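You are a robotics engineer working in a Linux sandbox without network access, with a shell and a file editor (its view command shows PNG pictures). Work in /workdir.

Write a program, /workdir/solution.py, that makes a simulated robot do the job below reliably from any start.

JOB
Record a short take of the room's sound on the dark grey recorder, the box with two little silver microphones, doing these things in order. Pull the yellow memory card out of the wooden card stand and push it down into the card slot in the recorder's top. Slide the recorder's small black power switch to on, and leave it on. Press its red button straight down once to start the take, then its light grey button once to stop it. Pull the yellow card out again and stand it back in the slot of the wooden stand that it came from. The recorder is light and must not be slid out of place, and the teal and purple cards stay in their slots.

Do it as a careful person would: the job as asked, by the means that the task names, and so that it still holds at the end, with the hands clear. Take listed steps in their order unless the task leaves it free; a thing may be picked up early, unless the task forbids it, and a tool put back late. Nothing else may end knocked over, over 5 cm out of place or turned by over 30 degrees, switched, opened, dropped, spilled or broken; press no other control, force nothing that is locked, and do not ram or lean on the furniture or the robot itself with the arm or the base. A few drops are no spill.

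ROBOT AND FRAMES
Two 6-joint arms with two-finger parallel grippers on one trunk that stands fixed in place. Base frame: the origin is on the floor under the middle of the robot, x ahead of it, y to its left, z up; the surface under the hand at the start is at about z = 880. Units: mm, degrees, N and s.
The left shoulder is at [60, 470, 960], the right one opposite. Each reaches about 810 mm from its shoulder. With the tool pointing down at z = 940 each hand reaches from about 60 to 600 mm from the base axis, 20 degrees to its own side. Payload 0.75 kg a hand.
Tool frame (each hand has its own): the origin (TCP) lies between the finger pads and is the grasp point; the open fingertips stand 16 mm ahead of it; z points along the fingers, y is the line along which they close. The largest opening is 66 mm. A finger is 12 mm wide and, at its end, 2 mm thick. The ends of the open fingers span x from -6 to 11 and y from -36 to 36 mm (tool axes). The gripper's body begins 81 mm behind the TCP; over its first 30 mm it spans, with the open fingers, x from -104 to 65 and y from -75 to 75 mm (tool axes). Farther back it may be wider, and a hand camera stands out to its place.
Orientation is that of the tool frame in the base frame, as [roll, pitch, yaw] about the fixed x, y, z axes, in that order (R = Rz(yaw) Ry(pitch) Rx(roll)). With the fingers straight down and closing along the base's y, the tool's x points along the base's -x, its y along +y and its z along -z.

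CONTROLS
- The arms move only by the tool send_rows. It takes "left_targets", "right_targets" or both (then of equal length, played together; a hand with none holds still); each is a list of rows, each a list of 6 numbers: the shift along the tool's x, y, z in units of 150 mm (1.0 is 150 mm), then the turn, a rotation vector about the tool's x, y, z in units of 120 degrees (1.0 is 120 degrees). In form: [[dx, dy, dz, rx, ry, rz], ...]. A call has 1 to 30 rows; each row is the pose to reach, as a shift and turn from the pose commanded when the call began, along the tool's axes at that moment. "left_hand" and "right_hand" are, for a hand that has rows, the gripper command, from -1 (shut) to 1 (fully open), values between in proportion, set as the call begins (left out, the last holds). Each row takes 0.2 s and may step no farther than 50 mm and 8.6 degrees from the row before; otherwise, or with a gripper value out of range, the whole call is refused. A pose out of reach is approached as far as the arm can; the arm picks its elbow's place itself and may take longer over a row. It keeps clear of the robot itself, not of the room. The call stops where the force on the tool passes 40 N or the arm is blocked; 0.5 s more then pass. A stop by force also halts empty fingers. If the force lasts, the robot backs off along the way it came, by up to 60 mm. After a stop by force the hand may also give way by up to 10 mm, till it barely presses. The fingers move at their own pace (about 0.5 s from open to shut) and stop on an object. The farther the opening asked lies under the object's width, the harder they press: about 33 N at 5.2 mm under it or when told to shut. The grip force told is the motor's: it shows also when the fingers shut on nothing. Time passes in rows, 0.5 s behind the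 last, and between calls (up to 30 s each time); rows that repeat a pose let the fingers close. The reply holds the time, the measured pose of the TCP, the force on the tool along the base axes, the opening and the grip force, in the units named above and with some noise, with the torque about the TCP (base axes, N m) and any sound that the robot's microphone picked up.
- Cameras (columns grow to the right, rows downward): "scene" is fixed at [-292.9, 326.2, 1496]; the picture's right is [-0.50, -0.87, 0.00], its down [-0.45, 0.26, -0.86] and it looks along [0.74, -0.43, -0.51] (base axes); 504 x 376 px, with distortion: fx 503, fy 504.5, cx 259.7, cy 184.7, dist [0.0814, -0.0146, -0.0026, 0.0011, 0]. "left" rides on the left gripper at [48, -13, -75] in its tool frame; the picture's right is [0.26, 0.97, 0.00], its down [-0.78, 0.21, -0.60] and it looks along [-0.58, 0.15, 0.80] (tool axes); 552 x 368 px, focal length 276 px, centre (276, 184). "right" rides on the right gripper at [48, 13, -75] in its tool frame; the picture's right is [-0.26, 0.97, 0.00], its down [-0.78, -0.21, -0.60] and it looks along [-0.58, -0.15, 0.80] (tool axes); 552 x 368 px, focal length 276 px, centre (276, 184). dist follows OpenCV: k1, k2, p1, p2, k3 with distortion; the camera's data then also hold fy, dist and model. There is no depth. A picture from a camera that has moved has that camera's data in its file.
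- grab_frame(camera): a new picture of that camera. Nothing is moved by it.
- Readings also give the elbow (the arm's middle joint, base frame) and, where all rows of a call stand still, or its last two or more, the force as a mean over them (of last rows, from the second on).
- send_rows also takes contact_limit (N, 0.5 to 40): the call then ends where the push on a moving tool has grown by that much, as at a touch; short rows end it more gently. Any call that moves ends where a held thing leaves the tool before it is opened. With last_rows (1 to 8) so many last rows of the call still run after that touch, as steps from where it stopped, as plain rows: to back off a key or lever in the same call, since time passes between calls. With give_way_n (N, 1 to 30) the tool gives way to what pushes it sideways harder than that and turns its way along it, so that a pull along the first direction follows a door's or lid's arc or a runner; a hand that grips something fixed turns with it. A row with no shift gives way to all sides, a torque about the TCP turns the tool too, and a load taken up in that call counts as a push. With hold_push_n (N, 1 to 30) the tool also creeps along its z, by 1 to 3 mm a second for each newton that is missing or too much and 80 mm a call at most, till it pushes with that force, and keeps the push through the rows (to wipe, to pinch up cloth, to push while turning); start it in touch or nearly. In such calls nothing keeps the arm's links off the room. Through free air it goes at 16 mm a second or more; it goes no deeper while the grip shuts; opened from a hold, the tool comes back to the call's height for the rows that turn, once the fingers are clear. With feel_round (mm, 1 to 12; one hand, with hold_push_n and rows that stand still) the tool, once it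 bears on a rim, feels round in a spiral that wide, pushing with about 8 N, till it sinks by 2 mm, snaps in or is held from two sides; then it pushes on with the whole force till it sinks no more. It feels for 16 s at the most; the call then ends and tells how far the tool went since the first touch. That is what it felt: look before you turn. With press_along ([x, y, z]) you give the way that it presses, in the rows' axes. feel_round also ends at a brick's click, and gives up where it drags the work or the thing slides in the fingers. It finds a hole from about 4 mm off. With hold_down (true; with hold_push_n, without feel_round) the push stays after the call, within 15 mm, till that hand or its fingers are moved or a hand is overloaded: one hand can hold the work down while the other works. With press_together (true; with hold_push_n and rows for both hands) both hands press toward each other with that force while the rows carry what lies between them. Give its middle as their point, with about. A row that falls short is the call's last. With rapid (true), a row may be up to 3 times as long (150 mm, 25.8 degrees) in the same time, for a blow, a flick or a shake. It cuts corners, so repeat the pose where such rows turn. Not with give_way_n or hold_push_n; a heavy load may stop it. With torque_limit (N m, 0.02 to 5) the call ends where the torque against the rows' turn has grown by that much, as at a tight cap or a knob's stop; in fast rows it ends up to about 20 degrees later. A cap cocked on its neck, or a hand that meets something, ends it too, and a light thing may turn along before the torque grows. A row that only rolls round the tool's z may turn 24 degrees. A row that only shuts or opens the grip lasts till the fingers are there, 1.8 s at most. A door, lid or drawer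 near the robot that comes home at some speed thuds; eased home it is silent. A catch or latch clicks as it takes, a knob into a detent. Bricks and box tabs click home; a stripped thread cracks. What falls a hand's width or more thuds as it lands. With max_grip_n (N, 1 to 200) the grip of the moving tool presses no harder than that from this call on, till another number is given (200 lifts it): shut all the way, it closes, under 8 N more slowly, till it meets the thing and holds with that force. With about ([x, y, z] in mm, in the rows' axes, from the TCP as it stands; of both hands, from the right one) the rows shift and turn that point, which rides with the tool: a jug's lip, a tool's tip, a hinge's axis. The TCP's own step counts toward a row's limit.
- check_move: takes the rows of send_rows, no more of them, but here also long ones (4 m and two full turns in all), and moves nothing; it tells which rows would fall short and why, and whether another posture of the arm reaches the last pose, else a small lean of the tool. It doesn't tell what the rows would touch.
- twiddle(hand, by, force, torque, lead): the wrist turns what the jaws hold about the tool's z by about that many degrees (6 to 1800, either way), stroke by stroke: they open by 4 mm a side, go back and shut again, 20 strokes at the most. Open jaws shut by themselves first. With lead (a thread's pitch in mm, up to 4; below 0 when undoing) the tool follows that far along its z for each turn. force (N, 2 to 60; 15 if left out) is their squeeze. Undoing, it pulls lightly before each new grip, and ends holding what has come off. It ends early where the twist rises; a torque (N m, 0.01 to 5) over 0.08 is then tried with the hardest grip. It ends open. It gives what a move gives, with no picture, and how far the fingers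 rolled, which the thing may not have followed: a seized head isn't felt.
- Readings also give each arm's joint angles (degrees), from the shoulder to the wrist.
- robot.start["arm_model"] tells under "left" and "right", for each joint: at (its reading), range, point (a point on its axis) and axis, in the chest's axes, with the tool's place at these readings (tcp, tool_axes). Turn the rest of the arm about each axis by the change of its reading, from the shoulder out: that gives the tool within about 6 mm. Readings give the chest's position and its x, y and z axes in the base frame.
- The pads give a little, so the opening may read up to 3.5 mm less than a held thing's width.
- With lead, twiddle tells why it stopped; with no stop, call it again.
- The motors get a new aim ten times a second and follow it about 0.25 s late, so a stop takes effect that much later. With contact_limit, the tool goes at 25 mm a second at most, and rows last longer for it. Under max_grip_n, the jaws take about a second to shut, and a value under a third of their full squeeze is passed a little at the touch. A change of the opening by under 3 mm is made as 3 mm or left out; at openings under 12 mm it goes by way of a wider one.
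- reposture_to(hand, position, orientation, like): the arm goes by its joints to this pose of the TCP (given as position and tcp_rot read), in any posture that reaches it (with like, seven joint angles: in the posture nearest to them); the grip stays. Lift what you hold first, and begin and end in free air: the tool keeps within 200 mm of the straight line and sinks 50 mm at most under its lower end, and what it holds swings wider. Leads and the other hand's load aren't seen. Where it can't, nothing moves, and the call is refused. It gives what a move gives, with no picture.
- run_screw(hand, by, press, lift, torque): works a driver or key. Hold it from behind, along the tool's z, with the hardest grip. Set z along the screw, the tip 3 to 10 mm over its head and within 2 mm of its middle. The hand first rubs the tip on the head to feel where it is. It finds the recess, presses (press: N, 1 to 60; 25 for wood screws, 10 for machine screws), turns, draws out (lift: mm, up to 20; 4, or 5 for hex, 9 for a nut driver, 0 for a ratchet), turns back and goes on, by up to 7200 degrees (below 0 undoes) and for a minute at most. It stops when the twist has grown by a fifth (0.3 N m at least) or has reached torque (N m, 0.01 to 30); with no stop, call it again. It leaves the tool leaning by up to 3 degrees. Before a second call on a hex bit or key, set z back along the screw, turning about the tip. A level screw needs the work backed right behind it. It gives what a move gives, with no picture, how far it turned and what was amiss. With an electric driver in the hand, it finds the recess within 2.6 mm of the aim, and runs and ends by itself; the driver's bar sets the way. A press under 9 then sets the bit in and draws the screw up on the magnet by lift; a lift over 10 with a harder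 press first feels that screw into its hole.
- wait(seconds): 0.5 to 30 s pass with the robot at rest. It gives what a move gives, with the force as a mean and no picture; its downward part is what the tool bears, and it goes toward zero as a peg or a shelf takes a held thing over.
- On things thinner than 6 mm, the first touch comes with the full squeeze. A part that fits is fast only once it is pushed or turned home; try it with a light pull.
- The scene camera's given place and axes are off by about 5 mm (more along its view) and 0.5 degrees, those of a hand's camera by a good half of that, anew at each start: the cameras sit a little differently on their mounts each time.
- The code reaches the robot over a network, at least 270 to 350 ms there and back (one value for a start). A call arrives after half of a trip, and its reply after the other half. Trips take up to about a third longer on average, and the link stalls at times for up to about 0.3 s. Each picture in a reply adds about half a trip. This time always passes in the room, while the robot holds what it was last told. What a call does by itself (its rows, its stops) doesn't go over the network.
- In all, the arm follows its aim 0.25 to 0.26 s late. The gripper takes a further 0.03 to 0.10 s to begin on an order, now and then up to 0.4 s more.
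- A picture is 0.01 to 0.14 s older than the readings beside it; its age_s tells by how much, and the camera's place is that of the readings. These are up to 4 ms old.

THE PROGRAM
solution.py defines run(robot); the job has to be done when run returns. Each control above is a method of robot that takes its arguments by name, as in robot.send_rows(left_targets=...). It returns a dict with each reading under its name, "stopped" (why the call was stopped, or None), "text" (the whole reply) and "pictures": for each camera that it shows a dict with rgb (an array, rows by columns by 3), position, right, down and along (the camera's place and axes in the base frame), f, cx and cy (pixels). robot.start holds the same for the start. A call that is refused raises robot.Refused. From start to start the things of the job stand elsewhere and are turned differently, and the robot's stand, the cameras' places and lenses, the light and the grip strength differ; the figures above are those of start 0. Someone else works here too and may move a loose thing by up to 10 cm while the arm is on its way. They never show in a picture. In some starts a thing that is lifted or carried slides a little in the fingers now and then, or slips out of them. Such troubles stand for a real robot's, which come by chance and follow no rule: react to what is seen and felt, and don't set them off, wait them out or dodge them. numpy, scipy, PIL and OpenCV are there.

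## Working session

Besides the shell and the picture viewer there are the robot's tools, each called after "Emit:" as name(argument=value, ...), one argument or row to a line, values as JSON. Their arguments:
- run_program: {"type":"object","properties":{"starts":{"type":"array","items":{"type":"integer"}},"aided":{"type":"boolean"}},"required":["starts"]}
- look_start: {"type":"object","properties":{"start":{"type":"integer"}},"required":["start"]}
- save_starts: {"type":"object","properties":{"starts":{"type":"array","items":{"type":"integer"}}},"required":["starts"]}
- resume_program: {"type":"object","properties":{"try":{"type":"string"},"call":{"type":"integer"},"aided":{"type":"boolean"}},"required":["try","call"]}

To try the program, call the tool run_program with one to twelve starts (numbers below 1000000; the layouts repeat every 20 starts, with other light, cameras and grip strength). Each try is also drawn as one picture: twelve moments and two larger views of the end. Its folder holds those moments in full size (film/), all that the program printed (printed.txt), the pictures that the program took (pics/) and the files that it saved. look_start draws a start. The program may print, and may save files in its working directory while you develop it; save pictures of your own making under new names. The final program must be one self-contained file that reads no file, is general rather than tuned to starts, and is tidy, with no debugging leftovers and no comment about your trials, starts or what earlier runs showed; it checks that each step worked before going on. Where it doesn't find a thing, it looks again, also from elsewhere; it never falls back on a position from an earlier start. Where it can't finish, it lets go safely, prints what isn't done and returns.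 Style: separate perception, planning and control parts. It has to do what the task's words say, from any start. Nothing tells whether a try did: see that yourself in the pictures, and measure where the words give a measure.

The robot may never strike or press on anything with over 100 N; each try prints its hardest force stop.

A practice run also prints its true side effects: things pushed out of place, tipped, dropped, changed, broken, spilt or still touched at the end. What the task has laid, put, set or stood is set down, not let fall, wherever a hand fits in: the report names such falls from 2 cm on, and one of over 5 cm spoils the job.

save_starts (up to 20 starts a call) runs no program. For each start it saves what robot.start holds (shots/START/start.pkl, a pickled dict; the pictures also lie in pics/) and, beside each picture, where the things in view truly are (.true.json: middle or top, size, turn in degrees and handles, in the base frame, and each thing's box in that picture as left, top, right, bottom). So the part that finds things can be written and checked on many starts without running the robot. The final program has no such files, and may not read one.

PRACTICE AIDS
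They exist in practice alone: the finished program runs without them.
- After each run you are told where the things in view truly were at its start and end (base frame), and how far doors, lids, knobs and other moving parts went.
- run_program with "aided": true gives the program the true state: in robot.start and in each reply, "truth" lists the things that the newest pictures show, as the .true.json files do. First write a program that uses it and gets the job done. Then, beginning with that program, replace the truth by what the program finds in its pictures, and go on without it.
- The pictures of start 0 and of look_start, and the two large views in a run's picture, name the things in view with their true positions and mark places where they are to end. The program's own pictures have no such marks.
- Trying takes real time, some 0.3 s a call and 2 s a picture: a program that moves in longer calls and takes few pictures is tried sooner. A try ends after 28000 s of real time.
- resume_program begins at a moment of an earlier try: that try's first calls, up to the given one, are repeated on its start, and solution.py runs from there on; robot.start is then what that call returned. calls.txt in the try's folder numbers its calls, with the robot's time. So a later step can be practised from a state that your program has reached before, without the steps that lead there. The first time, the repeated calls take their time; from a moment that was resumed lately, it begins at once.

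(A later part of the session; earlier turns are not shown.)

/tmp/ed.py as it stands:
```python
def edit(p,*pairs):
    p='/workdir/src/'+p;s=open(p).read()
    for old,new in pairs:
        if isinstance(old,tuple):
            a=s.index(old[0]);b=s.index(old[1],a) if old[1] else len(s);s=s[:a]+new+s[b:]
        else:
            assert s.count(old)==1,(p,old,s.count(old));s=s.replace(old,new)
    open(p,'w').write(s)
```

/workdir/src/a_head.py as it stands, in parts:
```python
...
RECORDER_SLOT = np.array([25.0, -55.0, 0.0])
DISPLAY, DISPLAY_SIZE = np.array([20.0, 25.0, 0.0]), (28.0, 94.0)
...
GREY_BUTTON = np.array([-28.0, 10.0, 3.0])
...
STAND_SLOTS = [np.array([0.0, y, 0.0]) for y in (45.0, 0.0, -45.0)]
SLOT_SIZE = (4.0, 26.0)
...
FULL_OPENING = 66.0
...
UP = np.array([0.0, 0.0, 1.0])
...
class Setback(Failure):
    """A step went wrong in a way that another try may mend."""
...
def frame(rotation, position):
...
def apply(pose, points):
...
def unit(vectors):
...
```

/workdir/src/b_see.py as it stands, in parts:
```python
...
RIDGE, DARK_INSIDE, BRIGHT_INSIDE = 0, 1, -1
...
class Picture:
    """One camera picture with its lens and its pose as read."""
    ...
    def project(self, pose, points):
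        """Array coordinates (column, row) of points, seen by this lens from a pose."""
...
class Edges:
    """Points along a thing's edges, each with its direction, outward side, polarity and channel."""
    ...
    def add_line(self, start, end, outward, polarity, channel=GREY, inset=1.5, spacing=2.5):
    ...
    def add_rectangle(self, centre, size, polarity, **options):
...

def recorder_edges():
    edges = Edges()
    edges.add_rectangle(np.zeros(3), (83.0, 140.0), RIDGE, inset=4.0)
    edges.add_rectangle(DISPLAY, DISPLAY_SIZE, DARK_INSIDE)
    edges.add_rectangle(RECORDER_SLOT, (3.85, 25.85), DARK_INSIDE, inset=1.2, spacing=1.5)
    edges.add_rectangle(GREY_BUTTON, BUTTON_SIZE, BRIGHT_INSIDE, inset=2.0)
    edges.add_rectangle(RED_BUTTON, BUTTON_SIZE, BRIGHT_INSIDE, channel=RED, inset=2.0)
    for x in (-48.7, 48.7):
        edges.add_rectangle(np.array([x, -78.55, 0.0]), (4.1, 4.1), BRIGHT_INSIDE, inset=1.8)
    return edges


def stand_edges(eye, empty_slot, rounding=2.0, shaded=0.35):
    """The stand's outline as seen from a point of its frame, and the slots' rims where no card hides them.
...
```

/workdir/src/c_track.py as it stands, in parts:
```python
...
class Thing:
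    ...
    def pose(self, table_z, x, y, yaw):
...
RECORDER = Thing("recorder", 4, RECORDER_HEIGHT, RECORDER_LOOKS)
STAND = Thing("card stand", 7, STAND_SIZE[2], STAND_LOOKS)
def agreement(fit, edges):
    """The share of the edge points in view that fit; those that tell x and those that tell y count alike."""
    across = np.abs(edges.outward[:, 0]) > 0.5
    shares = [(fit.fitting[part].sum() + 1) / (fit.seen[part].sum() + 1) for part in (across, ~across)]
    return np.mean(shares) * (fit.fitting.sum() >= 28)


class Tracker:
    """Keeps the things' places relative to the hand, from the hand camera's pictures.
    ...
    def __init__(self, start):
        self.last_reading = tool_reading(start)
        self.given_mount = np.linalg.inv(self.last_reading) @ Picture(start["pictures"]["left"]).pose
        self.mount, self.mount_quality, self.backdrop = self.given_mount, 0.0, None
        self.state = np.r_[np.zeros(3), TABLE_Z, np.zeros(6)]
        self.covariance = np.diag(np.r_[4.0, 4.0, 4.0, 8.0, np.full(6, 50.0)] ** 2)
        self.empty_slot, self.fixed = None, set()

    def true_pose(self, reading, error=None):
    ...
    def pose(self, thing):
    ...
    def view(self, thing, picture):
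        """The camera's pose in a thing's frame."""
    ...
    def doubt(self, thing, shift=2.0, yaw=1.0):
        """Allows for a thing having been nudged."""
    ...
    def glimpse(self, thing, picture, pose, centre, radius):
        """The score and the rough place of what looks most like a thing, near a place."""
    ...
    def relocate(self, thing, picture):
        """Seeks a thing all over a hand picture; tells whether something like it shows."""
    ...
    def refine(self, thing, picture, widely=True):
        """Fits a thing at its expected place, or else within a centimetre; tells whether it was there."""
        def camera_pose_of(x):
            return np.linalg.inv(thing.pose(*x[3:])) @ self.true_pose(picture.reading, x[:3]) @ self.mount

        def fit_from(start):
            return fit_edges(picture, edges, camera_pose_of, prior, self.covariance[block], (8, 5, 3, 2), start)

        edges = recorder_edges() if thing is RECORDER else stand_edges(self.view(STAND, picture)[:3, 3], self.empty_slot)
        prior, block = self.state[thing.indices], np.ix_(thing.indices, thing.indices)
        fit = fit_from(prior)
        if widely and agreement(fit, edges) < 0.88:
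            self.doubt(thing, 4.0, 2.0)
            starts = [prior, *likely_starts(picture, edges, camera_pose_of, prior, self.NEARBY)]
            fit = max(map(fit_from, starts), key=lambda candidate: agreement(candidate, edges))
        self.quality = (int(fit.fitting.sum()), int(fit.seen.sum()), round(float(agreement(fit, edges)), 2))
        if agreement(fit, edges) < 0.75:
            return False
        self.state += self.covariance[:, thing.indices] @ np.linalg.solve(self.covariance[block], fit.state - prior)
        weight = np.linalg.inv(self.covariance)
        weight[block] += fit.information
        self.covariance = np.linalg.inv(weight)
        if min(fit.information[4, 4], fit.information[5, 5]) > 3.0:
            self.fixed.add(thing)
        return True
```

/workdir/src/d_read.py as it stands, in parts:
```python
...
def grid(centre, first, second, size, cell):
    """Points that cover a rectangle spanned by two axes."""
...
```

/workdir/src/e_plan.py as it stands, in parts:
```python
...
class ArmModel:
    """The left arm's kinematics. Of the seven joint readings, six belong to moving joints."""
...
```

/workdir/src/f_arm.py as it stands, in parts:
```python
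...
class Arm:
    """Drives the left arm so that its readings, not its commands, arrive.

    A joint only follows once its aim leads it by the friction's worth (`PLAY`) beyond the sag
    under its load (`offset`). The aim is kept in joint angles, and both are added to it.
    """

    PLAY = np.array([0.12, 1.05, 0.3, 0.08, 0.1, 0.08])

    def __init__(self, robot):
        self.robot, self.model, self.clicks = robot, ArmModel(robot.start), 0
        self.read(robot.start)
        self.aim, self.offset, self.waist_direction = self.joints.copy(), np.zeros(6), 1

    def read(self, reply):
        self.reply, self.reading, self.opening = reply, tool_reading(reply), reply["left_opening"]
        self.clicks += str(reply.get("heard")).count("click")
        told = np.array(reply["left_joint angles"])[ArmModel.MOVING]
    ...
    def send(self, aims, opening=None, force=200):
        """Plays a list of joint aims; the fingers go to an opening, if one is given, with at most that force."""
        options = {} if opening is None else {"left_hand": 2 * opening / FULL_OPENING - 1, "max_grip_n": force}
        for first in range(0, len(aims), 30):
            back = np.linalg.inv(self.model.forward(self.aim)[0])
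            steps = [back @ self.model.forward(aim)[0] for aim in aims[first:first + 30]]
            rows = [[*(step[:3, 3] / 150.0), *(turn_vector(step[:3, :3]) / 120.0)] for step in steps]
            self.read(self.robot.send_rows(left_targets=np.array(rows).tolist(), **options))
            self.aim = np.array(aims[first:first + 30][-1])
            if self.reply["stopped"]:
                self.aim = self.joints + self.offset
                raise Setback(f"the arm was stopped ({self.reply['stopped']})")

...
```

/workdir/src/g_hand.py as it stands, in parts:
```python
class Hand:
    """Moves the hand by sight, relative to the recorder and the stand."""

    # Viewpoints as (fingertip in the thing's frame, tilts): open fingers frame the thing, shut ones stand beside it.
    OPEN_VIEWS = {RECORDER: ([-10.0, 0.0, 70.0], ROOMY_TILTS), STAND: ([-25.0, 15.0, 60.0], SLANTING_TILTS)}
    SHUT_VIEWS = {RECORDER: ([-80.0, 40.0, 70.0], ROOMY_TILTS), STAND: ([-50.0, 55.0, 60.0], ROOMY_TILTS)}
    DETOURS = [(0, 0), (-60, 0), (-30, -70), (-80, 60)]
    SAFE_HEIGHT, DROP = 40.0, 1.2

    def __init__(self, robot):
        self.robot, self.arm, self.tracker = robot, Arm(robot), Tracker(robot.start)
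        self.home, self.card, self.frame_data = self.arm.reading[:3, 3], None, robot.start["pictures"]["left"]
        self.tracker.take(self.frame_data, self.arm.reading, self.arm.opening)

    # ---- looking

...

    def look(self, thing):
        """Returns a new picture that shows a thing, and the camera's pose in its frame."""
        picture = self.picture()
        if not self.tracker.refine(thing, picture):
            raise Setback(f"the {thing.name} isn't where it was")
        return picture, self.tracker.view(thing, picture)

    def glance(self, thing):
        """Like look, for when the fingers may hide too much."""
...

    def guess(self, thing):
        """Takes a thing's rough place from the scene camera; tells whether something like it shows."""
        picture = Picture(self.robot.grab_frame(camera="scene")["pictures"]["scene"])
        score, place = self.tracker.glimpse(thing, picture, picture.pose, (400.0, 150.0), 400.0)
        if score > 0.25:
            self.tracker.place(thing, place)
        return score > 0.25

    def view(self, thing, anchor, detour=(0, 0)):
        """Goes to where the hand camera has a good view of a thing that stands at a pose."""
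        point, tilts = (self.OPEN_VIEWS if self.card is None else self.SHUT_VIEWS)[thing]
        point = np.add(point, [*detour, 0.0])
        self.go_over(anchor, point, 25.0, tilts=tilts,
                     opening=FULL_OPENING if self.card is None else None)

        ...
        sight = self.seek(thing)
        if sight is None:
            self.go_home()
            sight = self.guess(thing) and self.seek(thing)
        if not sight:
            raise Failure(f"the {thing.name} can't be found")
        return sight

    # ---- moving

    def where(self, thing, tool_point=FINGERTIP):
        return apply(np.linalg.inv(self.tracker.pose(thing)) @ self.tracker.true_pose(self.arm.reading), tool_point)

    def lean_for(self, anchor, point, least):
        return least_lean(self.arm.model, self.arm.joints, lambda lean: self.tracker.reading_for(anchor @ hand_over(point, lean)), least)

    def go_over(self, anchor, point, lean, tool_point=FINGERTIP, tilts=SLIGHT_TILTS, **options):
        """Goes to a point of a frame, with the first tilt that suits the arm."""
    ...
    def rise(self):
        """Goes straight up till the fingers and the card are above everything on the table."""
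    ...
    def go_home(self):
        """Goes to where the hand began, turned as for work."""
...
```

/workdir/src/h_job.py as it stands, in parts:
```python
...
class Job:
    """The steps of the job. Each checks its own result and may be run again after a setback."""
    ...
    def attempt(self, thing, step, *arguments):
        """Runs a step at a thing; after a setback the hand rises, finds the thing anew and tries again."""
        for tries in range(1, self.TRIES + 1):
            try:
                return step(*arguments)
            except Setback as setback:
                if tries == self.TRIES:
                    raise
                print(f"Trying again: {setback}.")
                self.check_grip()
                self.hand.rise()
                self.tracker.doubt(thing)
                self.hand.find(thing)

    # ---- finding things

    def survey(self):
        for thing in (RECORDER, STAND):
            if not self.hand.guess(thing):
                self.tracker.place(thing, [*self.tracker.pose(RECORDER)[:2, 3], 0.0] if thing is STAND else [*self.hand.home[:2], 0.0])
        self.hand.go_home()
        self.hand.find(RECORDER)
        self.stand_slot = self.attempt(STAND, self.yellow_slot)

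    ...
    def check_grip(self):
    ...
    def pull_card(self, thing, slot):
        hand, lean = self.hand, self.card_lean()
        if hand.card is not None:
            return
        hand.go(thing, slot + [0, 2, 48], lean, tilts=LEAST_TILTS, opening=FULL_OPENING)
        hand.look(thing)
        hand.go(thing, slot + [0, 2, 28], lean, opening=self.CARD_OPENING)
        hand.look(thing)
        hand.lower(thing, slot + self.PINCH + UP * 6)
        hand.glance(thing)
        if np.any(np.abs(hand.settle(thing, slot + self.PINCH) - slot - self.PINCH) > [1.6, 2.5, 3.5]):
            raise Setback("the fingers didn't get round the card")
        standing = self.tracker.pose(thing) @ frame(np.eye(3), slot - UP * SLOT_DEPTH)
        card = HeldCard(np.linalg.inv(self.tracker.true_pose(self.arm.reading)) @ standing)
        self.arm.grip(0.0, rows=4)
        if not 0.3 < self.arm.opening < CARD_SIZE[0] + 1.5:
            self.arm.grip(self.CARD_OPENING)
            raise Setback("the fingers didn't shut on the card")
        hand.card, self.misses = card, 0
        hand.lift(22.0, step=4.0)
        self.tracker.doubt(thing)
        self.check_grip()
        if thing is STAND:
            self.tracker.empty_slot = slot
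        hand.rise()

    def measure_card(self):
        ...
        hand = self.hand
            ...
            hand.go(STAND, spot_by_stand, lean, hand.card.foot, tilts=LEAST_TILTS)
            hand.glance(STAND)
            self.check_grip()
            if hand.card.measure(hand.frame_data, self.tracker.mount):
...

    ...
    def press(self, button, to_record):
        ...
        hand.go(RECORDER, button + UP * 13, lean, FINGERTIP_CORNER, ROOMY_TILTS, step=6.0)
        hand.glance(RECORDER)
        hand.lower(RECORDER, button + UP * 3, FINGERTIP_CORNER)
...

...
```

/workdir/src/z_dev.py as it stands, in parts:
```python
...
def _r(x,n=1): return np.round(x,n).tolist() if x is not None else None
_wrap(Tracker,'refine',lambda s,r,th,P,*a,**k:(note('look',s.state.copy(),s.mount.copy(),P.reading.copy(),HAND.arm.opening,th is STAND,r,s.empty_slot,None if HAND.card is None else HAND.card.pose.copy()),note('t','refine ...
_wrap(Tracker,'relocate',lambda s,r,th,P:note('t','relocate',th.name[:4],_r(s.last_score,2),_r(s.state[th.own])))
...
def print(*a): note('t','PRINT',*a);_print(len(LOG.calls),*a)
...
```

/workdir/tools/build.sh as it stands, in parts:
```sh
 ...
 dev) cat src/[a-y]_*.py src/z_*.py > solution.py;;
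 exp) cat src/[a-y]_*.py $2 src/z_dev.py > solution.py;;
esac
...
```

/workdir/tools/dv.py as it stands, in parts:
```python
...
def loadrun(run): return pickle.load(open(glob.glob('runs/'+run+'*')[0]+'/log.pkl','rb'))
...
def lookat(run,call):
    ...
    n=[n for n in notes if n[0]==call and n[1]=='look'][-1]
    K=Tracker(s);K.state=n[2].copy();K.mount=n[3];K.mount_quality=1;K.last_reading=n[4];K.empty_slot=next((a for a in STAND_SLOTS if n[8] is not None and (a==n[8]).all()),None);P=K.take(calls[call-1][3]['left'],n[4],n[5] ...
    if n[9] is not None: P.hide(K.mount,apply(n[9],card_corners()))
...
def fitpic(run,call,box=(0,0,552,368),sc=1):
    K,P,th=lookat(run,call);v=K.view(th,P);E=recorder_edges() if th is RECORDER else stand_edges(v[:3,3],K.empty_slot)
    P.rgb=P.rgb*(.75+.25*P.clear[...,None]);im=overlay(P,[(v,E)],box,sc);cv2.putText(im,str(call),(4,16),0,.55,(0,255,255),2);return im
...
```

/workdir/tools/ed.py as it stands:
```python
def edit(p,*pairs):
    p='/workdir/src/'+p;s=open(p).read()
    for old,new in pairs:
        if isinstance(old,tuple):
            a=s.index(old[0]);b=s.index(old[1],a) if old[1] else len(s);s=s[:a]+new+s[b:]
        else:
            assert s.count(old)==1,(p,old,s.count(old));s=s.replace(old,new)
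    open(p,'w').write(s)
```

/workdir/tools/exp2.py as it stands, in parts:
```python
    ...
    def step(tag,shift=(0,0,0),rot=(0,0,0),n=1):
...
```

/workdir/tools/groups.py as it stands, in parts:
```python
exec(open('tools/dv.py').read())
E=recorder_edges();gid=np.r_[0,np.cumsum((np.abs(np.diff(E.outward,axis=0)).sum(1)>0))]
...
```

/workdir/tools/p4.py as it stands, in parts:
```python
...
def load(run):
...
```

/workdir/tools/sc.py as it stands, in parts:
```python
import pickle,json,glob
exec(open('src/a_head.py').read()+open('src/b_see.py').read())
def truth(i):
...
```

View /workdir/pics/a.png

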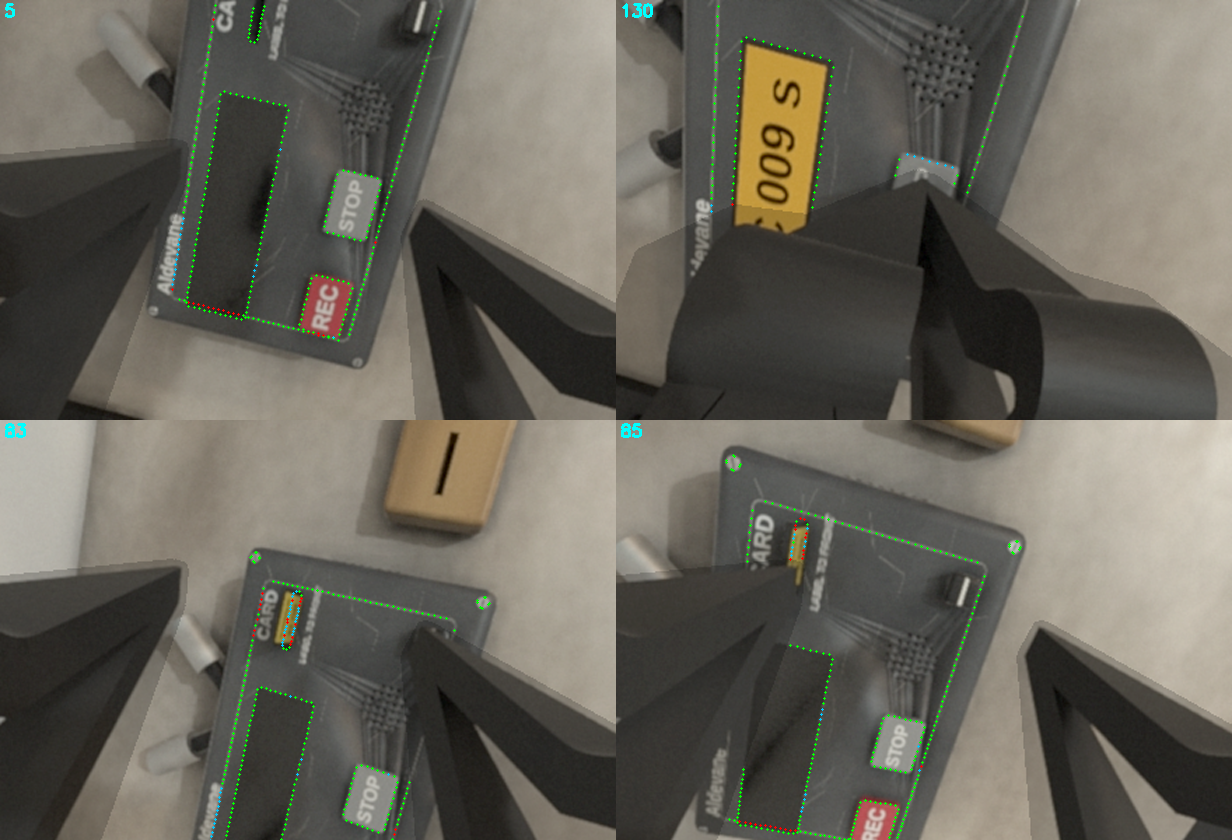

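```bash
cd /workdir; python3 - <<'E'
exec(open('tools/ed.py').read())
edit('b_see.py',
 (('def recorder_edges():','    edges.add_rectangle(GREY_BUTTON'),'''def recorder_edges(empty_slot):
    """The marks on the recorder's top. Its border line is left out beside the display and the brand's name."""
    edges = Edges()
    border = np.array([[41.5, 32, 0], [41.5, -70, 0], [-41.5, -70, 0], [-41.5, 70, 0], [6, 70, 0]])
    for start, end in zip(border, border[1:]):
        edges.add_line(start, end, np.cross(UP, unit(end - start)), RIDGE, inset=4.0)
    edges.add_rectangle(DISPLAY, DISPLAY_SIZE, DARK_INSIDE)
    if empty_slot is not None:
        edges.add_rectangle(empty_slot, np.subtract(SLOT_SIZE, 0.15), DARK_INSIDE, inset=1.2, spacing=1.5)
'''))
edit('c_track.py',
 ('self.empty_slot, self.fixed = None, set()','self.empty_slot, self.fixed = {RECORDER: RECORDER_SLOT, STAND: None}, set()'),
 ('''        edges = recorder_edges() if thing is RECORDER else stand_edges(self.view(STAND, picture)[:3, 3], self.empty_slot)
''','''        eye, empty_slot = self.view(thing, picture)[:3, 3], self.empty_slot[thing]
        edges = recorder_edges(empty_slot) if thing is RECORDER else stand_edges(eye, empty_slot)
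'''))
edit('h_job.py',
 ('''        if thing is STAND:
            self.tracker.empty_slot = slot
''','''        self.tracker.empty_slot[thing] = slot
'''),
 ('''        if thing is STAND:
            self.tracker.empty_slot = None
''','''        self.tracker.empty_slot[thing] = None
'''))
edit('z_dev.py',('r,s.empty_slot,None','r,s.empty_slot[STAND],None'))
s=open('tools/dv.py').read()
s=s.replace("K.empty_slot=next((a for a in STAND_SLOTS if n[8] is not None and (a==n[8]).all()),None)","K.empty_slot={STAND:next((a for a in STAND_SLOTS if n[8] is not None and (a==n[8]).all()),None),RECORDER:None if n[8] is not None and n[9] is None else RECORDER_SLOT}")
s=s.replace("recorder_edges() if th is RECORDER else stand_edges(v[:3,3],K.empty_slot)","recorder_edges(K.empty_slot[th]) if th is RECORDER else stand_edges(v[:3,3],K.empty_slot[th])")
open('tools/dv.py','w').write(s)
E
cat > tools/right.py <<'E'
# right.py RUNGLOB.. : agreement from the right prior
exec(open('tools/dv.py').read())
R=collections.defaultdict(list)
for g in sys.argv[1:]:
  for d in sorted(glob.glob('runs/'+g+'*')):
    run=pickle.load(open(d+'/log.pkl','rb'))
    for n in run[2]:
        if n[1]!='look' or not n[7] or n[6]: continue
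        K,P,th=lookat(run,n[0]);true=K.state[th.own].copy();w0=K.view(th,P)
        K.covariance=np.diag(np.r_[.5,.5,.5,1,2,2,1,2,2,1]**2)
        ok=K.refine(th,P,widely=False)
        pt=RECORDER_SLOT;cam=lambda v:apply(np.linalg.inv(v),pt)
        R[th.name,'card' if n[9] is not None else 'open' if n[5]>60 else 'narrow'].append((K.quality[2],K.quality[0],np.linalg.norm(cam(w0)-cam(K.view(th,P))),d[5:],n[0]))
for k,v in R.items():
    q=np.array([x[:3] for x in v]);print(k,len(v),np.percentile(q[:,0],[0,2,10,50]).round(2),q[:,1].min(),np.percentile(q[:,2],[50,90,100]),[x[3:] for x in sorted(v)[:3]])
E
python3 tools/right.py 019 024
```

```text
('recorder', 'open') 101 [0.93 0.93 0.94 0.96] 240.0 [0.08 0.21 1.09] [('019_start19', 138), ('024_start105', 86), ('019_start11', 78)]
('recorder', 'card') 60 [0.89 0.9  0.92 0.94] 53.0 [0.05 0.17 0.75] [('024_start112', 66), ('019_start9', 46), ('024_start113', 53)]
('recorder', 'narrow') 68 [0.82 0.87 0.92 0.98] 86.0 [0.11 0.22 0.47] [('024_start103', 130), ('024_start100', 153), ('019_start11', 107)]
```

```bash
cd /workdir; python3 - <<'E'
exec(open('tools/ed.py').read())
edit('c_track.py',('(fit.fitting.sum() >= 28)','(fit.fitting.sum() >= 40)'))
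edit('g_hand.py',
 (('    def look(self, thing):','    def guess('),'''    def look(self, thing, widely=True):
        """Returns a new picture that shows a thing, and the camera's pose in its frame."""
        picture = self.picture()
        if not self.tracker.refine(thing, picture, widely):
            raise Setback(f"the {thing.name} isn't where it was")
        return picture, self.tracker.view(thing, picture)

'''))
edit('h_job.py',
 ('''        hand.glance(thing)
        if np.any(''','''        hand.look(thing, widely=False)
        if np.any('''),
 ('''            hand.glance(STAND)
''','''            self.tracker.refine(STAND, hand.picture(), widely=False)
'''),
 ('''            hand.glance(thing)
''','''            hand.look(thing, widely=False)
'''),
 ('hand.glance(RECORDER)','hand.look(RECORDER, widely=False)'))
edit('z_dev.py',("('glance' if k else 'main')","('glance' if k or a==(False,) else 'main')"))
E
cat > tools/exp6.py <<'E'


_attempt=Job.attempt
def _att(self,thing,step,*a):
    if step.__name__!='yellow_slot':
        rng=np.random.default_rng(int(self.arm.reply['clock']*10))
        while True:
            an=rng.uniform(0,6.3);d=rng.uniform(20,100)*np.array([np.cos(an),np.sin(an)])
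            if d[0]<25: break
        d=np.r_[d,rng.uniform(-15,15)];self.tracker.state[thing.own]+=d
        print('FAKE',step.__name__,d.round())
    return _attempt(self,thing,step,*a)
Job.attempt=_att
E
tools/build.sh exp tools/exp6.py
```

```text
1251 solution.py
```

Emit:
run_program(
  starts=[116,118,102],
  aided=true,
)

```text
start 116: the program ran to its end; ended at 333 s after 271 calls; force stops 0; side effects: none; picture: runs/025_start116/film.png
truly, at the start (base frame, mm): memory card middle [484.0, 45.0, 902.0], turned -90.0 degrees; recorder's card slot top [529.0, 125.0, 906.0], turned -90.0 degrees; recorder power switch middle [470.0, 120.0, 923.0], slid to 0.0 (shut 0.0, open 12.0); recorder's red button middle [476.0, 235.0, 920.0], slid to -0.0 (shut 0.0, open 2.0); recorder's grey button middle [476.0, 190.0, 920.0], slid to -0.0 (shut 0.0, open 2.0); card stand's left slot top [484.0, 45.0, 886.0], turned -90.0 degrees; effects channel fader middle [367.0, -539.0, 939.0], slid to -0.0 (shut 0.0, open 56.0); aux channel fader middle [365.0, -508.0, 939.0], slid to -0.0 (shut 0.0, open 56.0); main fader middle [369.0, -600.0, 939.0], slid to -0.0 (shut 0.0, open 56.0); computer channel fader middle [364.0, -477.0, 939.0], slid to -0.0 (shut 0.0, open 56.0); keys channel fader middle [363.0, -446.0, 939.0], slid to -0.0 (shut 0.0, open 56.0); guitar channel fader middle [361.0, -415.0, 939.0], slid to -0.0 (shut 0.0, open 56.0); effects pan knob middle [460.0, -535.0, 951.0], turned to 135.0 degrees (shut 0.0, open 270.0); aux pan knob middle [458.0, -504.0, 951.0], turned to 135.0 degrees (shut 0.0, open 270.0); computer pan knob middle [457.0, -473.0, 951.0], turned to 135.0 degrees (shut 0.0, open 270.0); microphone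 channel fader middle [360.0, -384.0, 939.0], slid to -0.0 (shut 0.0, open 56.0)
truly, at the end (base frame, mm): memory card middle [484.0, 44.0, 902.0], turned -89.0 degrees; recorder's card slot top [530.0, 125.0, 906.0], turned -90.0 degrees; recorder power switch middle [482.0, 120.0, 923.0], slid to 11.1 (shut 0.0, open 12.0); recorder's red button middle [477.0, 235.0, 920.0], slid to -0.0 (shut 0.0, open 2.0); recorder's grey button middle [477.0, 190.0, 920.0], slid to -0.0 (shut 0.0, open 2.0); card stand's left slot top [484.0, 45.0, 886.0], turned -90.0 degrees; effects channel fader middle [367.0, -539.0, 939.0], slid to -0.0 (shut 0.0, open 56.0); aux channel fader middle [365.0, -508.0, 939.0], slid to -0.0 (shut 0.0, open 56.0); main fader middle [369.0, -600.0, 939.0], slid to -0.0 (shut 0.0, open 56.0); computer channel fader middle [364.0, -477.0, 939.0], slid to -0.0 (shut 0.0, open 56.0); keys channel fader middle [363.0, -446.0, 939.0], slid to -0.0 (shut 0.0, open 56.0); guitar channel fader middle [361.0, -415.0, 939.0], slid to -0.0 (shut 0.0, open 56.0); effects pan knob middle [460.0, -535.0, 951.0], turned to 135.0 degrees (shut 0.0, open 270.0); aux pan knob middle [458.0, -504.0, 951.0], turned to 135.0 degrees (shut 0.0, open 270.0); computer pan knob middle [457.0, -473.0, 951.0], turned to 135.0 degrees (shut 0.0, open 270.0); microphone channel fader middle [360.0, -384.0, 939.0], slid to -0.0 (shut 0.0, open 56.0)
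truly, parts that move: recorder power switch slides from 0 (shut) to 12 (open) mm: 0 at the start, 0 to 11.9 on the way, 11.1 at the end; recorder's red button slides from 0 (shut) to 2 (open) mm: -0 at the start, -0 to 2 on the way, -0 at the end; recorder's grey button slides from 0 (shut) to 2 (open) mm: -0 at the start, -0 to 2 on the way, -0 at the end; effects channel fader slides from 0 (shut) to 56 (open) mm: -0 at the start, -0 to -0 on the way, -0 at the end; aux channel fader slides from 0 (shut) to 56 (open) mm: -0 at the start, -0 to -0 on the way, -0 at the end; main fader slides from 0 (shut) to 56 (open) mm: -0 at the start, -0 to -0 on the way, -0 at the end; computer channel fader slides from 0 (shut) to 56 (open) mm: -0 at the start, -0 to -0 on the way, -0 at the end; keys channel fader slides from 0 (shut) to 56 (open) mm: -0 at the start, -0 to -0 on the way, -0 at the end
11 FAKE pull_card [-65. -34.   2.]
13 Trying again: the card stand isn't where it was.
46 FAKE push_card [ 22. -20.  -5.]
50 Trying again: the recorder isn't where it was.
107 FAKE switch_on [-62.  46.   2.]
109 Trying again: the recorder isn't where it was.
137 FAKE press [ 10. -22.   8.]
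139 Trying again: the recorder isn't where it was.
162 FAKE press [-34.   2.  12.]
164 Trying again: the recorder isn't where it was.
186 FAKE pull_card [-54.  28. -11.]
188 Trying again: the recorder isn't where it was.
218 FAKE push_card [-50.  15.  10.]
222 Trying again: the card stand isn't where it was.
270 The take is recorded and the yellow card is back in the stand.

start 118: the program ran to its end; ended at 329 s after 256 calls; force stops 0; side effects: none; picture: runs/025_start118/film.png
truly, at the start (base frame, mm): memory card middle [488.0, 95.0, 902.0], turned -90.0 degrees; recorder's card slot top [533.0, 175.0, 906.0], turned -90.0 degrees; recorder power switch middle [474.0, 170.0, 923.0], slid to 0.0 (shut 0.0, open 12.0); recorder's red button middle [480.0, 285.0, 920.0], slid to -0.0 (shut 0.0, open 2.0); recorder's grey button middle [480.0, 240.0, 920.0], slid to -0.0 (shut 0.0, open 2.0); card stand's left slot top [488.0, 95.0, 886.0], turned -90.0 degrees; aux channel fader middle [265.0, -458.0, 939.0], slid to -0.0 (shut 0.0, open 56.0); aux pan knob middle [358.0, -454.0, 951.0], turned to 135.0 degrees (shut 0.0, open 270.0); effects channel fader middle [267.0, -489.0, 939.0], slid to -0.0 (shut 0.0, open 56.0); effects pan knob middle [360.0, -485.0, 951.0], turned to 135.0 degrees (shut 0.0, open 270.0); computer channel fader middle [264.0, -427.0, 939.0], slid to -0.0 (shut 0.0, open 56.0); computer pan knob middle [357.0, -423.0, 951.0], turned to 135.0 degrees (shut 0.0, open 270.0); aux send knob middle [389.0, -453.0, 957.0], turned to 135.0 degrees (shut 0.0, open 270.0); effects send knob middle [390.0, -484.0, 957.0], turned to 135.0 degrees (shut 0.0, open 270.0); keys channel fader middle [263.0, -396.0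, 939.0], slid to -0.0 (shut 0.0, open 56.0); computer send knob middle [387.0, -422.0, 957.0], turned to 135.0 degrees (shut 0.0, open 270.0)
truly, at the end (base frame, mm): memory card middle [488.0, 95.0, 902.0], turned -88.0 degrees; recorder's card slot top [534.0, 175.0, 906.0], turned -90.0 degrees; recorder power switch middle [487.0, 170.0, 923.0], slid to 11.7 (shut 0.0, open 12.0); recorder's red button middle [481.0, 285.0, 920.0], slid to -0.0 (shut 0.0, open 2.0); recorder's grey button middle [481.0, 240.0, 920.0], slid to -0.0 (shut 0.0, open 2.0); card stand's left slot top [488.0, 95.0, 886.0], turned -90.0 degrees; aux channel fader middle [265.0, -458.0, 939.0], slid to -0.0 (shut 0.0, open 56.0); effects channel fader middle [267.0, -489.0, 939.0], slid to -0.0 (shut 0.0, open 56.0); aux pan knob middle [358.0, -454.0, 951.0], turned to 135.0 degrees (shut 0.0, open 270.0); effects pan knob middle [360.0, -485.0, 951.0], turned to 135.0 degrees (shut 0.0, open 270.0); computer channel fader middle [264.0, -427.0, 939.0], slid to -0.0 (shut 0.0, open 56.0); computer pan knob middle [357.0, -423.0, 951.0], turned to 135.0 degrees (shut 0.0, open 270.0); aux send knob middle [389.0, -453.0, 957.0], turned to 135.0 degrees (shut 0.0, open 270.0); effects send knob middle [390.0, -484.0, 957.0], turned to 135.0 degrees (shut 0.0, open 270.0); keys channel fader middle [263.0, -396.0, 939.0], slid to -0.0 (shut 0.0, open 56.0); computer send knob middle [387.0, -422.0, 957.0], turned to 135.0 degrees (shut 0.0, open 270.0)
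truly, parts that move: recorder power switch slides from 0 (shut) to 12 (open) mm: 0 at the start, 0 to 11.7 on the way, 11.7 at the end; recorder's red button slides from 0 (shut) to 2 (open) mm: -0 at the start, -0 to 2 on the way, -0 at the end; recorder's grey button slides from 0 (shut) to 2 (open) mm: -0 at the start, -0 to 2 on the way, -0 at the end; aux channel fader slides from 0 (shut) to 56 (open) mm: -0 at the start, -0 to -0 on the way, -0 at the end; aux pan knob turns from 0 (shut) to 270 (open) degrees: 135 at the start, 135 to 135 on the way, 135 at the end; effects channel fader slides from 0 (shut) to 56 (open) mm: -0 at the start, -0 to -0 on the way, -0 at the end; effects pan knob turns from 0 (shut) to 270 (open) degrees: 135 at the start, 135 to 135 on the way, 135 at the end; computer channel fader slides from 0 (shut) to 56 (open) mm: -0 at the start, -0 to -0 on the way, -0 at the end
11 FAKE pull_card [ -3. -31.  -5.]
13 Trying again: the card stand isn't where it was.
44 FAKE push_card [-87.  24. -10.]
48 Trying again: the recorder isn't where it was.
95 FAKE switch_on [-59. -62. -14.]
97 Trying again: the recorder isn't where it was.
125 FAKE press [-72.  53. -15.]
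127 Trying again: the recorder isn't where it was.
148 FAKE press [-15.  15.  15.]
150 Trying again: the recorder isn't where it was.
172 FAKE pull_card [-41. -12.  -7.]
174 Trying again: the recorder isn't where it was.
204 FAKE push_card [-13. -16.   1.]
208 Trying again: the card stand isn't where it was.
255 The take is recorded and the yellow card is back in the stand.

start 102: the program ran to its end; ended at 112 s after 76 calls; force stops 0; side effects: none; picture: runs/025_start102/film.png
truly, at the start (base frame, mm): memory card middle [276.0, 45.0, 902.0], turned -90.0 degrees; recorder's card slot top [321.0, 125.0, 906.0], turned -90.0 degrees; recorder power switch middle [262.0, 120.0, 923.0], slid to 0.0 (shut 0.0, open 12.0); recorder's red button middle [268.0, 235.0, 920.0], slid to -0.0 (shut 0.0, open 2.0); recorder's grey button middle [268.0, 190.0, 920.0], slid to -0.0 (shut 0.0, open 2.0); card stand's left slot top [276.0, 45.0, 886.0], turned -90.0 degrees; lid middle [380.0, -744.0, 1058.0], turned -68.0 degrees; guitar lead middle [520.0, -459.0, 1152.0]; phones knob middle [416.0, -596.0, 960.0], turned to 60.0 degrees (shut 0.0, open 270.0); effects send knob middle [390.0, -534.0, 957.0], turned to 135.0 degrees (shut 0.0, open 270.0); effects bass knob middle [421.0, -532.0, 961.0], turned to 135.0 degrees (shut 0.0, open 270.0); phantom power switch middle [454.0, -566.0, 964.0], slid to -0.0 (shut 0.0, open 12.0); mixer power switch middle [456.0, -598.0, 964.0], slid to -0.0 (shut 0.0, open 12.0); effects treble knob middle [452.0, -531.0, 966.0], turned to 135.0 degrees (shut 0.0, open 270.0); effects pan knob middle [360.0, -535.0, 951.0], turned to 135.0 degrees (shut 0.0, open 270.0); aux send knob middle [389.0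, -503.0, 957.0], turned to 135.0 degrees (shut 0.0, open 270.0)
truly, at the end (base frame, mm): memory card middle [231.0, -1.0, 896.0], turned -90.0 degrees; recorder's card slot top [321.0, 125.0, 906.0], turned -90.0 degrees; recorder power switch middle [262.0, 120.0, 923.0], slid to 0.0 (shut 0.0, open 12.0); recorder's red button middle [268.0, 235.0, 920.0], slid to -0.0 (shut 0.0, open 2.0); recorder's grey button middle [268.0, 190.0, 920.0], slid to -0.0 (shut 0.0, open 2.0); card stand's left slot top [275.0, 45.0, 886.0], turned -90.0 degrees; lid middle [380.0, -744.0, 1058.0], turned -68.0 degrees; guitar lead middle [520.0, -459.0, 1152.0]; phones knob middle [416.0, -596.0, 960.0], turned to 60.0 degrees (shut 0.0, open 270.0); effects send knob middle [390.0, -534.0, 957.0], turned to 135.0 degrees (shut 0.0, open 270.0); effects bass knob middle [421.0, -532.0, 961.0], turned to 135.0 degrees (shut 0.0, open 270.0); phantom power switch middle [454.0, -566.0, 964.0], slid to -0.0 (shut 0.0, open 12.0); mixer power switch middle [456.0, -598.0, 964.0], slid to -0.0 (shut 0.0, open 12.0); effects treble knob middle [452.0, -531.0, 966.0], turned to 135.0 degrees (shut 0.0, open 270.0); effects pan knob middle [360.0, -535.0, 951.0], turned to 135.0 degrees (shut 0.0, open 270.0); aux send knob middle [389.0, -503.0, 957.0], turned to 135.0 degrees (shut 0.0, open 270.0)
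truly, parts that move: recorder power switch slides from 0 (shut) to 12 (open) mm: 0 at the start, 0 to 0 on the way, 0 at the end; recorder's red button slides from 0 (shut) to 2 (open) mm: -0 at the start, -0 to -0 on the way, -0 at the end; recorder's grey button slides from 0 (shut) to 2 (open) mm: -0 at the start, -0 to -0 on the way, -0 at the end; phones knob turns from 0 (shut) to 270 (open) degrees: 60 at the start, 60 to 60 on the way, 60 at the end; effects send knob turns from 0 (shut) to 270 (open) degrees: 135 at the start, 135 to 135 on the way, 135 at the end; effects bass knob turns from 0 (shut) to 270 (open) degrees: 135 at the start, 135 to 135 on the way, 135 at the end; phantom power switch slides from 0 (shut) to 12 (open) mm: -0 at the start, -0 to -0 on the way, -0 at the end; mixer power switch slides from 0 (shut) to 12 (open) mm: -0 at the start, -0 to -0 on the way, -0 at the end
11 FAKE pull_card [-31.   2.  -1.]
13 Trying again: the card stand isn't where it was.
46 FAKE push_card [-66. -65.  -3.]
52 Trying again: the recorder isn't where it was.
60 Stopped because the arm was stopped (stopped in row 4 (left hand): the arm was blocked; the commanded pose is now the measured one). Not done: putting the yellow card into the recorder; switching the recorder on; starting the take; stopping the take; standing the yellow card back in its slot.
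```

```bash
cd /workdir; python3 - <<'E'
exec(open('tools/dv.py').read())
for run in ('025_start116','025_start118','021_start8','019_start9','019_start19'):
    s,c,n=loadrun(run);last=0;out=[]
    for i,x in enumerate(c,1):
        for t in x[2].get('truth',[]):
            if t['name']=='recorder power switch' and abs(t['now']-last)>.05: last=t['now'];out.append((i,last,x[2].get('left_opening')))
    print(run,out[:14])
s,c,n=loadrun('025_start102')
for i in range(49,62):
    nm,k,r=c[i-1][:3]
    if nm=='send_rows': print(i,len(k['left_targets']),r['left_position'],r['left_tcp_rot'],r['left_joint angles'],r['left_wrist_force'],r['stopped'])
    for x in n:
        if x[0]==i and x[1]=='t' and x[2]!='move': print('    ',x[2:])
print(s['arm_model']['left']['range'])
E
```

```text
025_start116 [(131, 2.1, 31.6), (132, 7.6, 20.7), (133, 11.9, 12.1), (134, 11.1, 10.5)]
025_start118 [(119, 2.1, 31.1), (120, 7.9, 19.9), (121, 10.9, 14.3), (122, 11.7, 10.5)]
021_start8 [(117, 4.6, 30.6), (118, 9.3, 21.7), (119, 12.0, 12.8), (120, 11.4, 10.2)]
019_start9 [(104, 1.6, 31.3), (105, 7.0, 20.1), (106, 10.0, 14.6), (107, 11.6, 10.2)]
019_start19 [(104, 3.2, 31.5), (105, 8.3, 20.7), (106, 12.0, 13.1)]
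49 4 [260.8, 31.4, 958.8] [176.3, -26.7, -84.1] [59.6, 12.3, 0.0, 97.8, 19.2, 48.3, 144.4] [-8.9, 12.6, -2.6] None
     ('refine', 'card', 'glance', True, (53, 53, 1.0), [2.2, -3.1, -4.2, 883.6, 231.2, 113.4, -3.7, 274.9, -1.2, -0.1])
     ('card', True, np.float64(1.0), [0.0, -0.1, -0.0, 0.2], [-2.9, -0.0, 34.3], 25.2)
51 5 [249.2, 93.5, 1003.9] [177.3, -27.9, -87.8] [55.4, -0.9, 0.0, 106.5, 21.2, 53.6, 137.3] [7.9, -12.7, 1.2] None
     ('refine', 'reco', 'main', False, (58, 146, 0.35), [2.2, -3.1, -4.2, 883.6, 231.2, 113.4, -3.7, 274.9, -1.2, -0.1])
     ('PRINT', "Trying again: the recorder isn't where it was.")
53 8 [150.9, 169.9, 1005.7] [-170.4, -27.2, -93.4] [73.2, -25.0, 0.0, 129.7, -0.2, 46.5, 162.2] [4.3, -12.0, 4.7] None
     ('refine', 'reco', 'main', False, (84, 204, 0.32), [2.2, -3.1, -4.2, 883.6, 231.2, 113.4, -3.7, 274.9, -1.2, -0.1])
     ('relocate', 'reco', 0.17, [231.2, 113.4, -3.7])
55 4 [96.1, 171.0, 1004.5] [177.4, -27.4, -88.4] [78.4, -26.3, 0.0, 130.5, 9.4, 49.5, 164.8] [3.1, -12.3, 1.6] None
     ('relocate', 'reco', 0.21, [231.2, 113.4, -3.7])
57 5 [118.0, 102.8, 997.0] [-179.9, -25.9, -89.6] [78.4, -11.4, 0.0, 118.7, 6.5, 47.4, 165.5] [-1.8, 12.2, -2.9] None
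     ('relocate', 'reco', 0.18, [231.2, 113.4, -3.7])
59 8 [88.5, 202.2, 1003.4] [177.7, -27.1, -88.5] [79.0, -33.0, 0.0, 135.1, 8.4, 51.7, 166.2] [-2.9, 4.5, -4.8] stopped in row 8 (left hand): the arm was blocked (upper arm on something outside); the commanded pose is now the measured one
60 19 [102.1, 213.2, 1005.6] [177.5, -24.7, -89.4] [74.0, -33.1, 0.0, 134.1, 10.6, 56.2, 159.9] [6.5, -2.3, 3.3] stopped in row 4 (left hand): the arm was blocked; the commanded pose is now the measured one
     ('PRINT', 'Stopped because the arm was stopped (stopped in row 4 (left hand): the arm was blocked; the commanded pose is now the measured one). Not done: putting the yellow card into the recorder; switching the recorder on; starting the take; stopping the take; standing the yellow card back in its slot.')
61 14 [224.1, 4.6, 969.5] [176.4, -16.3, -85.4] [67.2, 18.3, 0.0, 84.3, 9.5, 63.2, 158.0] [-7.6, 16.4, -4.2] None
[[-175.0, 175.0], [-104.0, 70.0], [0.0, 0.0], [2.0, 178.0], [-175.0, 175.0], [-105.0, 126.0], [-175.0, 175.0]]
```

```bash
cd /workdir; ls runs/024_start101/film | head -20; cat > tools/scene_end.py <<'E'
exec(open('tools/dv.py').read())
for d in sorted(glob.glob('runs/024*')+glob.glob('runs/025_start11*')):
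    s,c,n=pickle.load(open(d+'/log.pkl','rb'))
    f=sorted(glob.glob(d+'/film/*'))
    f=[x for x in f if cv2.imread(x) is not None and cv2.imread(x).shape[:2]==s['pictures']['scene']['rgb'].shape[:2]]
    im=cv2.imread(f[-1])[:,:,::-1]
    K=Tracker(s);lk=[x for x in n if x[1]=='look'][-1];K.state=lk[2].copy()
    P=Picture({**s['pictures']['scene'],'rgb':im});out=[]
    for th in (RECORDER,STAND):
        sc,pl=K.glimpse(th,P,P.pose,(400.,150.),400.);out.append((round(sc,2),(pl-K.state[th.own]).round()))
    sc,pl=K.glimpse(STAND,P,P.pose,K.state[4:6]+[20,25],30.)
    # hand picture with lit display
    lk=[x for x in n if x[1]=='look' and not x[6] and x[5]>60][-1];K2,P2,th=lookat((s,c,n),lk[0]);cam=K2.true_pose(P2.reading)@K2.mount
    print(d[5:],f[-1].split('/')[-1],out,'display as stand: scene',round(sc,2),'hand',round(K2.glimpse(STAND,P2,cam,K2.state[4:6]+[20,25],30.)[0],2))
E
python3 tools/scene_end.py
```

```text
00_0s.png
01_12s.png
02_28s.png
03_50s.png
04_73s.png
05_89s.png
06_111s.png
07_132s.png
08_163s.png
09_203s.png
10_238s.png
11_289s.pngTraceback (most recent call last):
  File "/workdir/tools/scene_end.py", line 6, in <module>
    im=cv2.imread(f[-1])[:,:,::-1]
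                  ~^^^^
IndexError: list index out of range
```

```bash
cd /workdir; python3 - <<'E'
import cv2,pickle
s,c,n=pickle.load(open('runs/024_start101/log.pkl','rb'))
print(cv2.imread('runs/024_start101/film/11_289s.png').shape,s['pictures']['scene']['rgb'].shape,{k:v for k,v in s['pictures']['scene'].items() if k!='rgb'})
a=cv2.resize(cv2.imread('runs/024_start101/film/00_0s.png'),s['pictures']['scene']['rgb'].shape[1::-1],interpolation=cv2.INTER_AREA)[:,:,::-1]
print(abs(a.astype(float)-s['pictures']['scene']['rgb']).mean(), a.mean((0,1)), s['pictures']['scene']['rgb'].mean((0,1)))
E
```

```text
(400, 640, 3) (376, 504, 3) {'position': array([ 381.8,  391.9, 1752.1]), 'right': array([-0.996,  0.089,  0.   ]), 'down': array([ 0.0734,  0.8213, -0.5658]), 'along': array([-0.0504, -0.5635, -0.8246]), 'f': 324.0, 'cx': 259.7, 'cy': 184.7, 'fy': 324.9, 'dist': array([ 0.0814, -0.0146, -0.0026,  0.0011,  0.    ]), 'model': 'radial', 'age_s': 0.061}
47.359141055949564 [89.98354652 84.94161601 78.56140767] [115.63068326 107.00891274 100.6138815 ]
```

```bash
cd /workdir; python3 - <<'E'
exec(open('tools/ed.py').read())
edit('g_hand.py',
 ('''    DETOURS = [(0, 0), (-60, 0), (-30, -70), (-80, 60)]
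    SAFE_HEIGHT, DROP = 40.0, 1.2''','''    DETOURS = [(0, 0), (-20, 70), (-30, -70), (-70, 0)]
    SAFE_HEIGHT, NEAREST_VIEW, DROP = 40.0, 190.0, 1.2'''),
 (('    def view(self, thing, anchor','    # ---- moving'),'''    def view(self, thing, anchor, detour):
        """Goes to where the hand camera has a good view of a thing that stands at a pose."""
        point, tilts = (self.OPEN_VIEWS if self.card is None else self.SHUT_VIEWS)[thing]
        viewpoint = frame(anchor[:3, :3], apply(anchor, point) + [*detour, 0.0])
        viewpoint[0, 3] = max(viewpoint[0, 3], self.NEAREST_VIEW)
        self.go_over(viewpoint, np.zeros(3), 25.0, tilts=tilts, opening=FULL_OPENING if self.card is None else None)

    def seek(self, thing, detours):
        """Looks for a thing from around its supposed place; returns what look does, or None."""
        supposed = self.tracker.pose(thing)
        for detour in detours:
            anchor = supposed
            for _ in range(3):
                try:
                    self.view(thing, anchor, detour)
                except Setback:
                    break
                picture = self.picture()
                if not any(detour) and thing in self.tracker.fixed and self.tracker.refine(thing, picture):
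                    return picture, self.tracker.view(thing, picture)
                if not self.tracker.relocate(thing, picture):
                    break
                self.tracker.refine(thing, picture)
                anchor, detour = self.tracker.pose(thing), (0, 0)
        return None

    def find(self, thing):
        """Seeks a thing; failing that, asks the scene camera with the arm out of its way, and seeks more widely."""
        sight = self.seek(thing, self.DETOURS[:1])
        if sight is None:
            self.go_home()
            self.guess(thing)
            sight = self.seek(thing, self.DETOURS)
        if sight is None:
            raise Setback(f"the {thing.name} can't be found")
        return sight

'''))
edit('f_arm.py',
 ('self.robot, self.model, self.clicks = robot, ArmModel(robot.start), 0','self.robot, self.model, self.clicks, self.stops = robot, ArmModel(robot.start), 0, 0'),
 ('''                self.aim = self.joints + self.offset
                raise Setback(f"the arm was stopped ({self.reply['stopped']})")''','''                self.aim, self.stops = self.joints + self.offset, self.stops + 1
                raise (Setback if self.stops < self.MOST_STOPS else Failure)(f"the arm was {self.reply['stopped']}")'''),
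 ('''0.08, 0.1, 0.08])
''','''0.08, 0.1, 0.08])
    MOST_STOPS = 4
'''))
edit('h_job.py',
 (('        for tries in range(1, self.TRIES + 1):','    # ---- finding things'),'''        for tries in range(1, self.TRIES + 1):
            try:
                if tries > 1:
                    self.check_grip()
                    self.hand.rise()
                    self.tracker.doubt(thing)
                    self.hand.find(thing)
                return step(*arguments)
            except Setback as setback:
                if tries == self.TRIES:
                    raise
                print(f"Trying again: {setback}.")

'''),
 ('''        self.hand.find(RECORDER)
        self.stand_slot''','''        self.attempt(RECORDER, self.hand.find, RECORDER)
        self.stand_slot'''))
E
cat > tools/scene_end.py <<'E'
exec(open('tools/dv.py').read())
for d in sorted(glob.glob('runs/024*')+glob.glob('runs/019*')):
    s,c,n=pickle.load(open(d+'/log.pkl','rb'))
    lk=[x for x in n if x[1]=='look' and not x[6] and x[5]>60][-1];K2,P2,th=lookat((s,c,n),lk[0]);cam=K2.true_pose(P2.reading)@K2.mount
    def sunny(P,v,pts):
        px=P.project(v,pts);a=[np.median(map_coordinates(P.rgb[...,k],[px[...,1],px[...,0]],order=1))+5 for k in range(3)]
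        g=P.rgb.mean(2);lo,hi=np.percentile(g[P.clear>0],[60,95]);nt=(P.clear>0)&(g>=lo)&(g<=hi)&(np.ptp(P.rgb,axis=2)<.35*g);a=a/(np.median(P.rgb[nt],0)+5)
        return np.log(a[:2]/a[1:]).round(2)
    r=[sunny(P2,K2.view(RECORDER,P2),grid(DISPLAY,0,1,(22,88),2.)),round(K2.glimpse(STAND,P2,cam,K2.state[4:6]+[20,25],30.)[0],2)]
    lk=[x for x in n if x[1]=='look' and x[6] and x[5]>60][-1];K2,P2,th=lookat((s,c,n),lk[0]);cam=K2.true_pose(P2.reading)@K2.mount
    print(d[5:],'display',r,'wood',sunny(P2,K2.view(STAND,P2),grid(np.zeros(3),0,1,(40,60),2.)),round(K2.glimpse(STAND,P2,cam,K2.state[7:9],30.)[0],2))
E
python3 tools/scene_end.py
```

```text
019_start11 display [array([0.34, 1.11], dtype=float32), 0.53] wood [0.15 0.33] 0.64
019_start14 display [array([0.28, 1.02], dtype=float32), 0.53] wood [0.15 0.29] 0.52
019_start15 display [array([0.31, 1.06], dtype=float32), 0.48] wood [0.16 0.32] 0.58
019_start19 display [array([0.26, 1.01], dtype=float32), 0.44] wood [0.14 0.32] 0.56
019_start9 display [array([0.27, 1.01], dtype=float32), 0.49] wood [0.16 0.29] 0.56
024_start100 display [array([0.26, 1.02], dtype=float32), 0.55] wood [0.16 0.31] 0.58
024_start101 display [array([0.27, 1.04], dtype=float32), 0.49] wood [0.16 0.3 ] 0.5
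024_start103 display [array([0.27, 1.05], dtype=float32), 0.54] wood [0.14 0.34] 0.62
024_start105 display [array([0.27, 1.01], dtype=float32), 0.52] wood [0.16 0.29] 0.5
024_start112 display [array([0.29, 1.06], dtype=float32), 0.55] wood [0.14 0.3 ] 0.56
024_start113 display [array([0.35, 1.15], dtype=float32), 0.47] wood [0.13 0.31] 0.49
```

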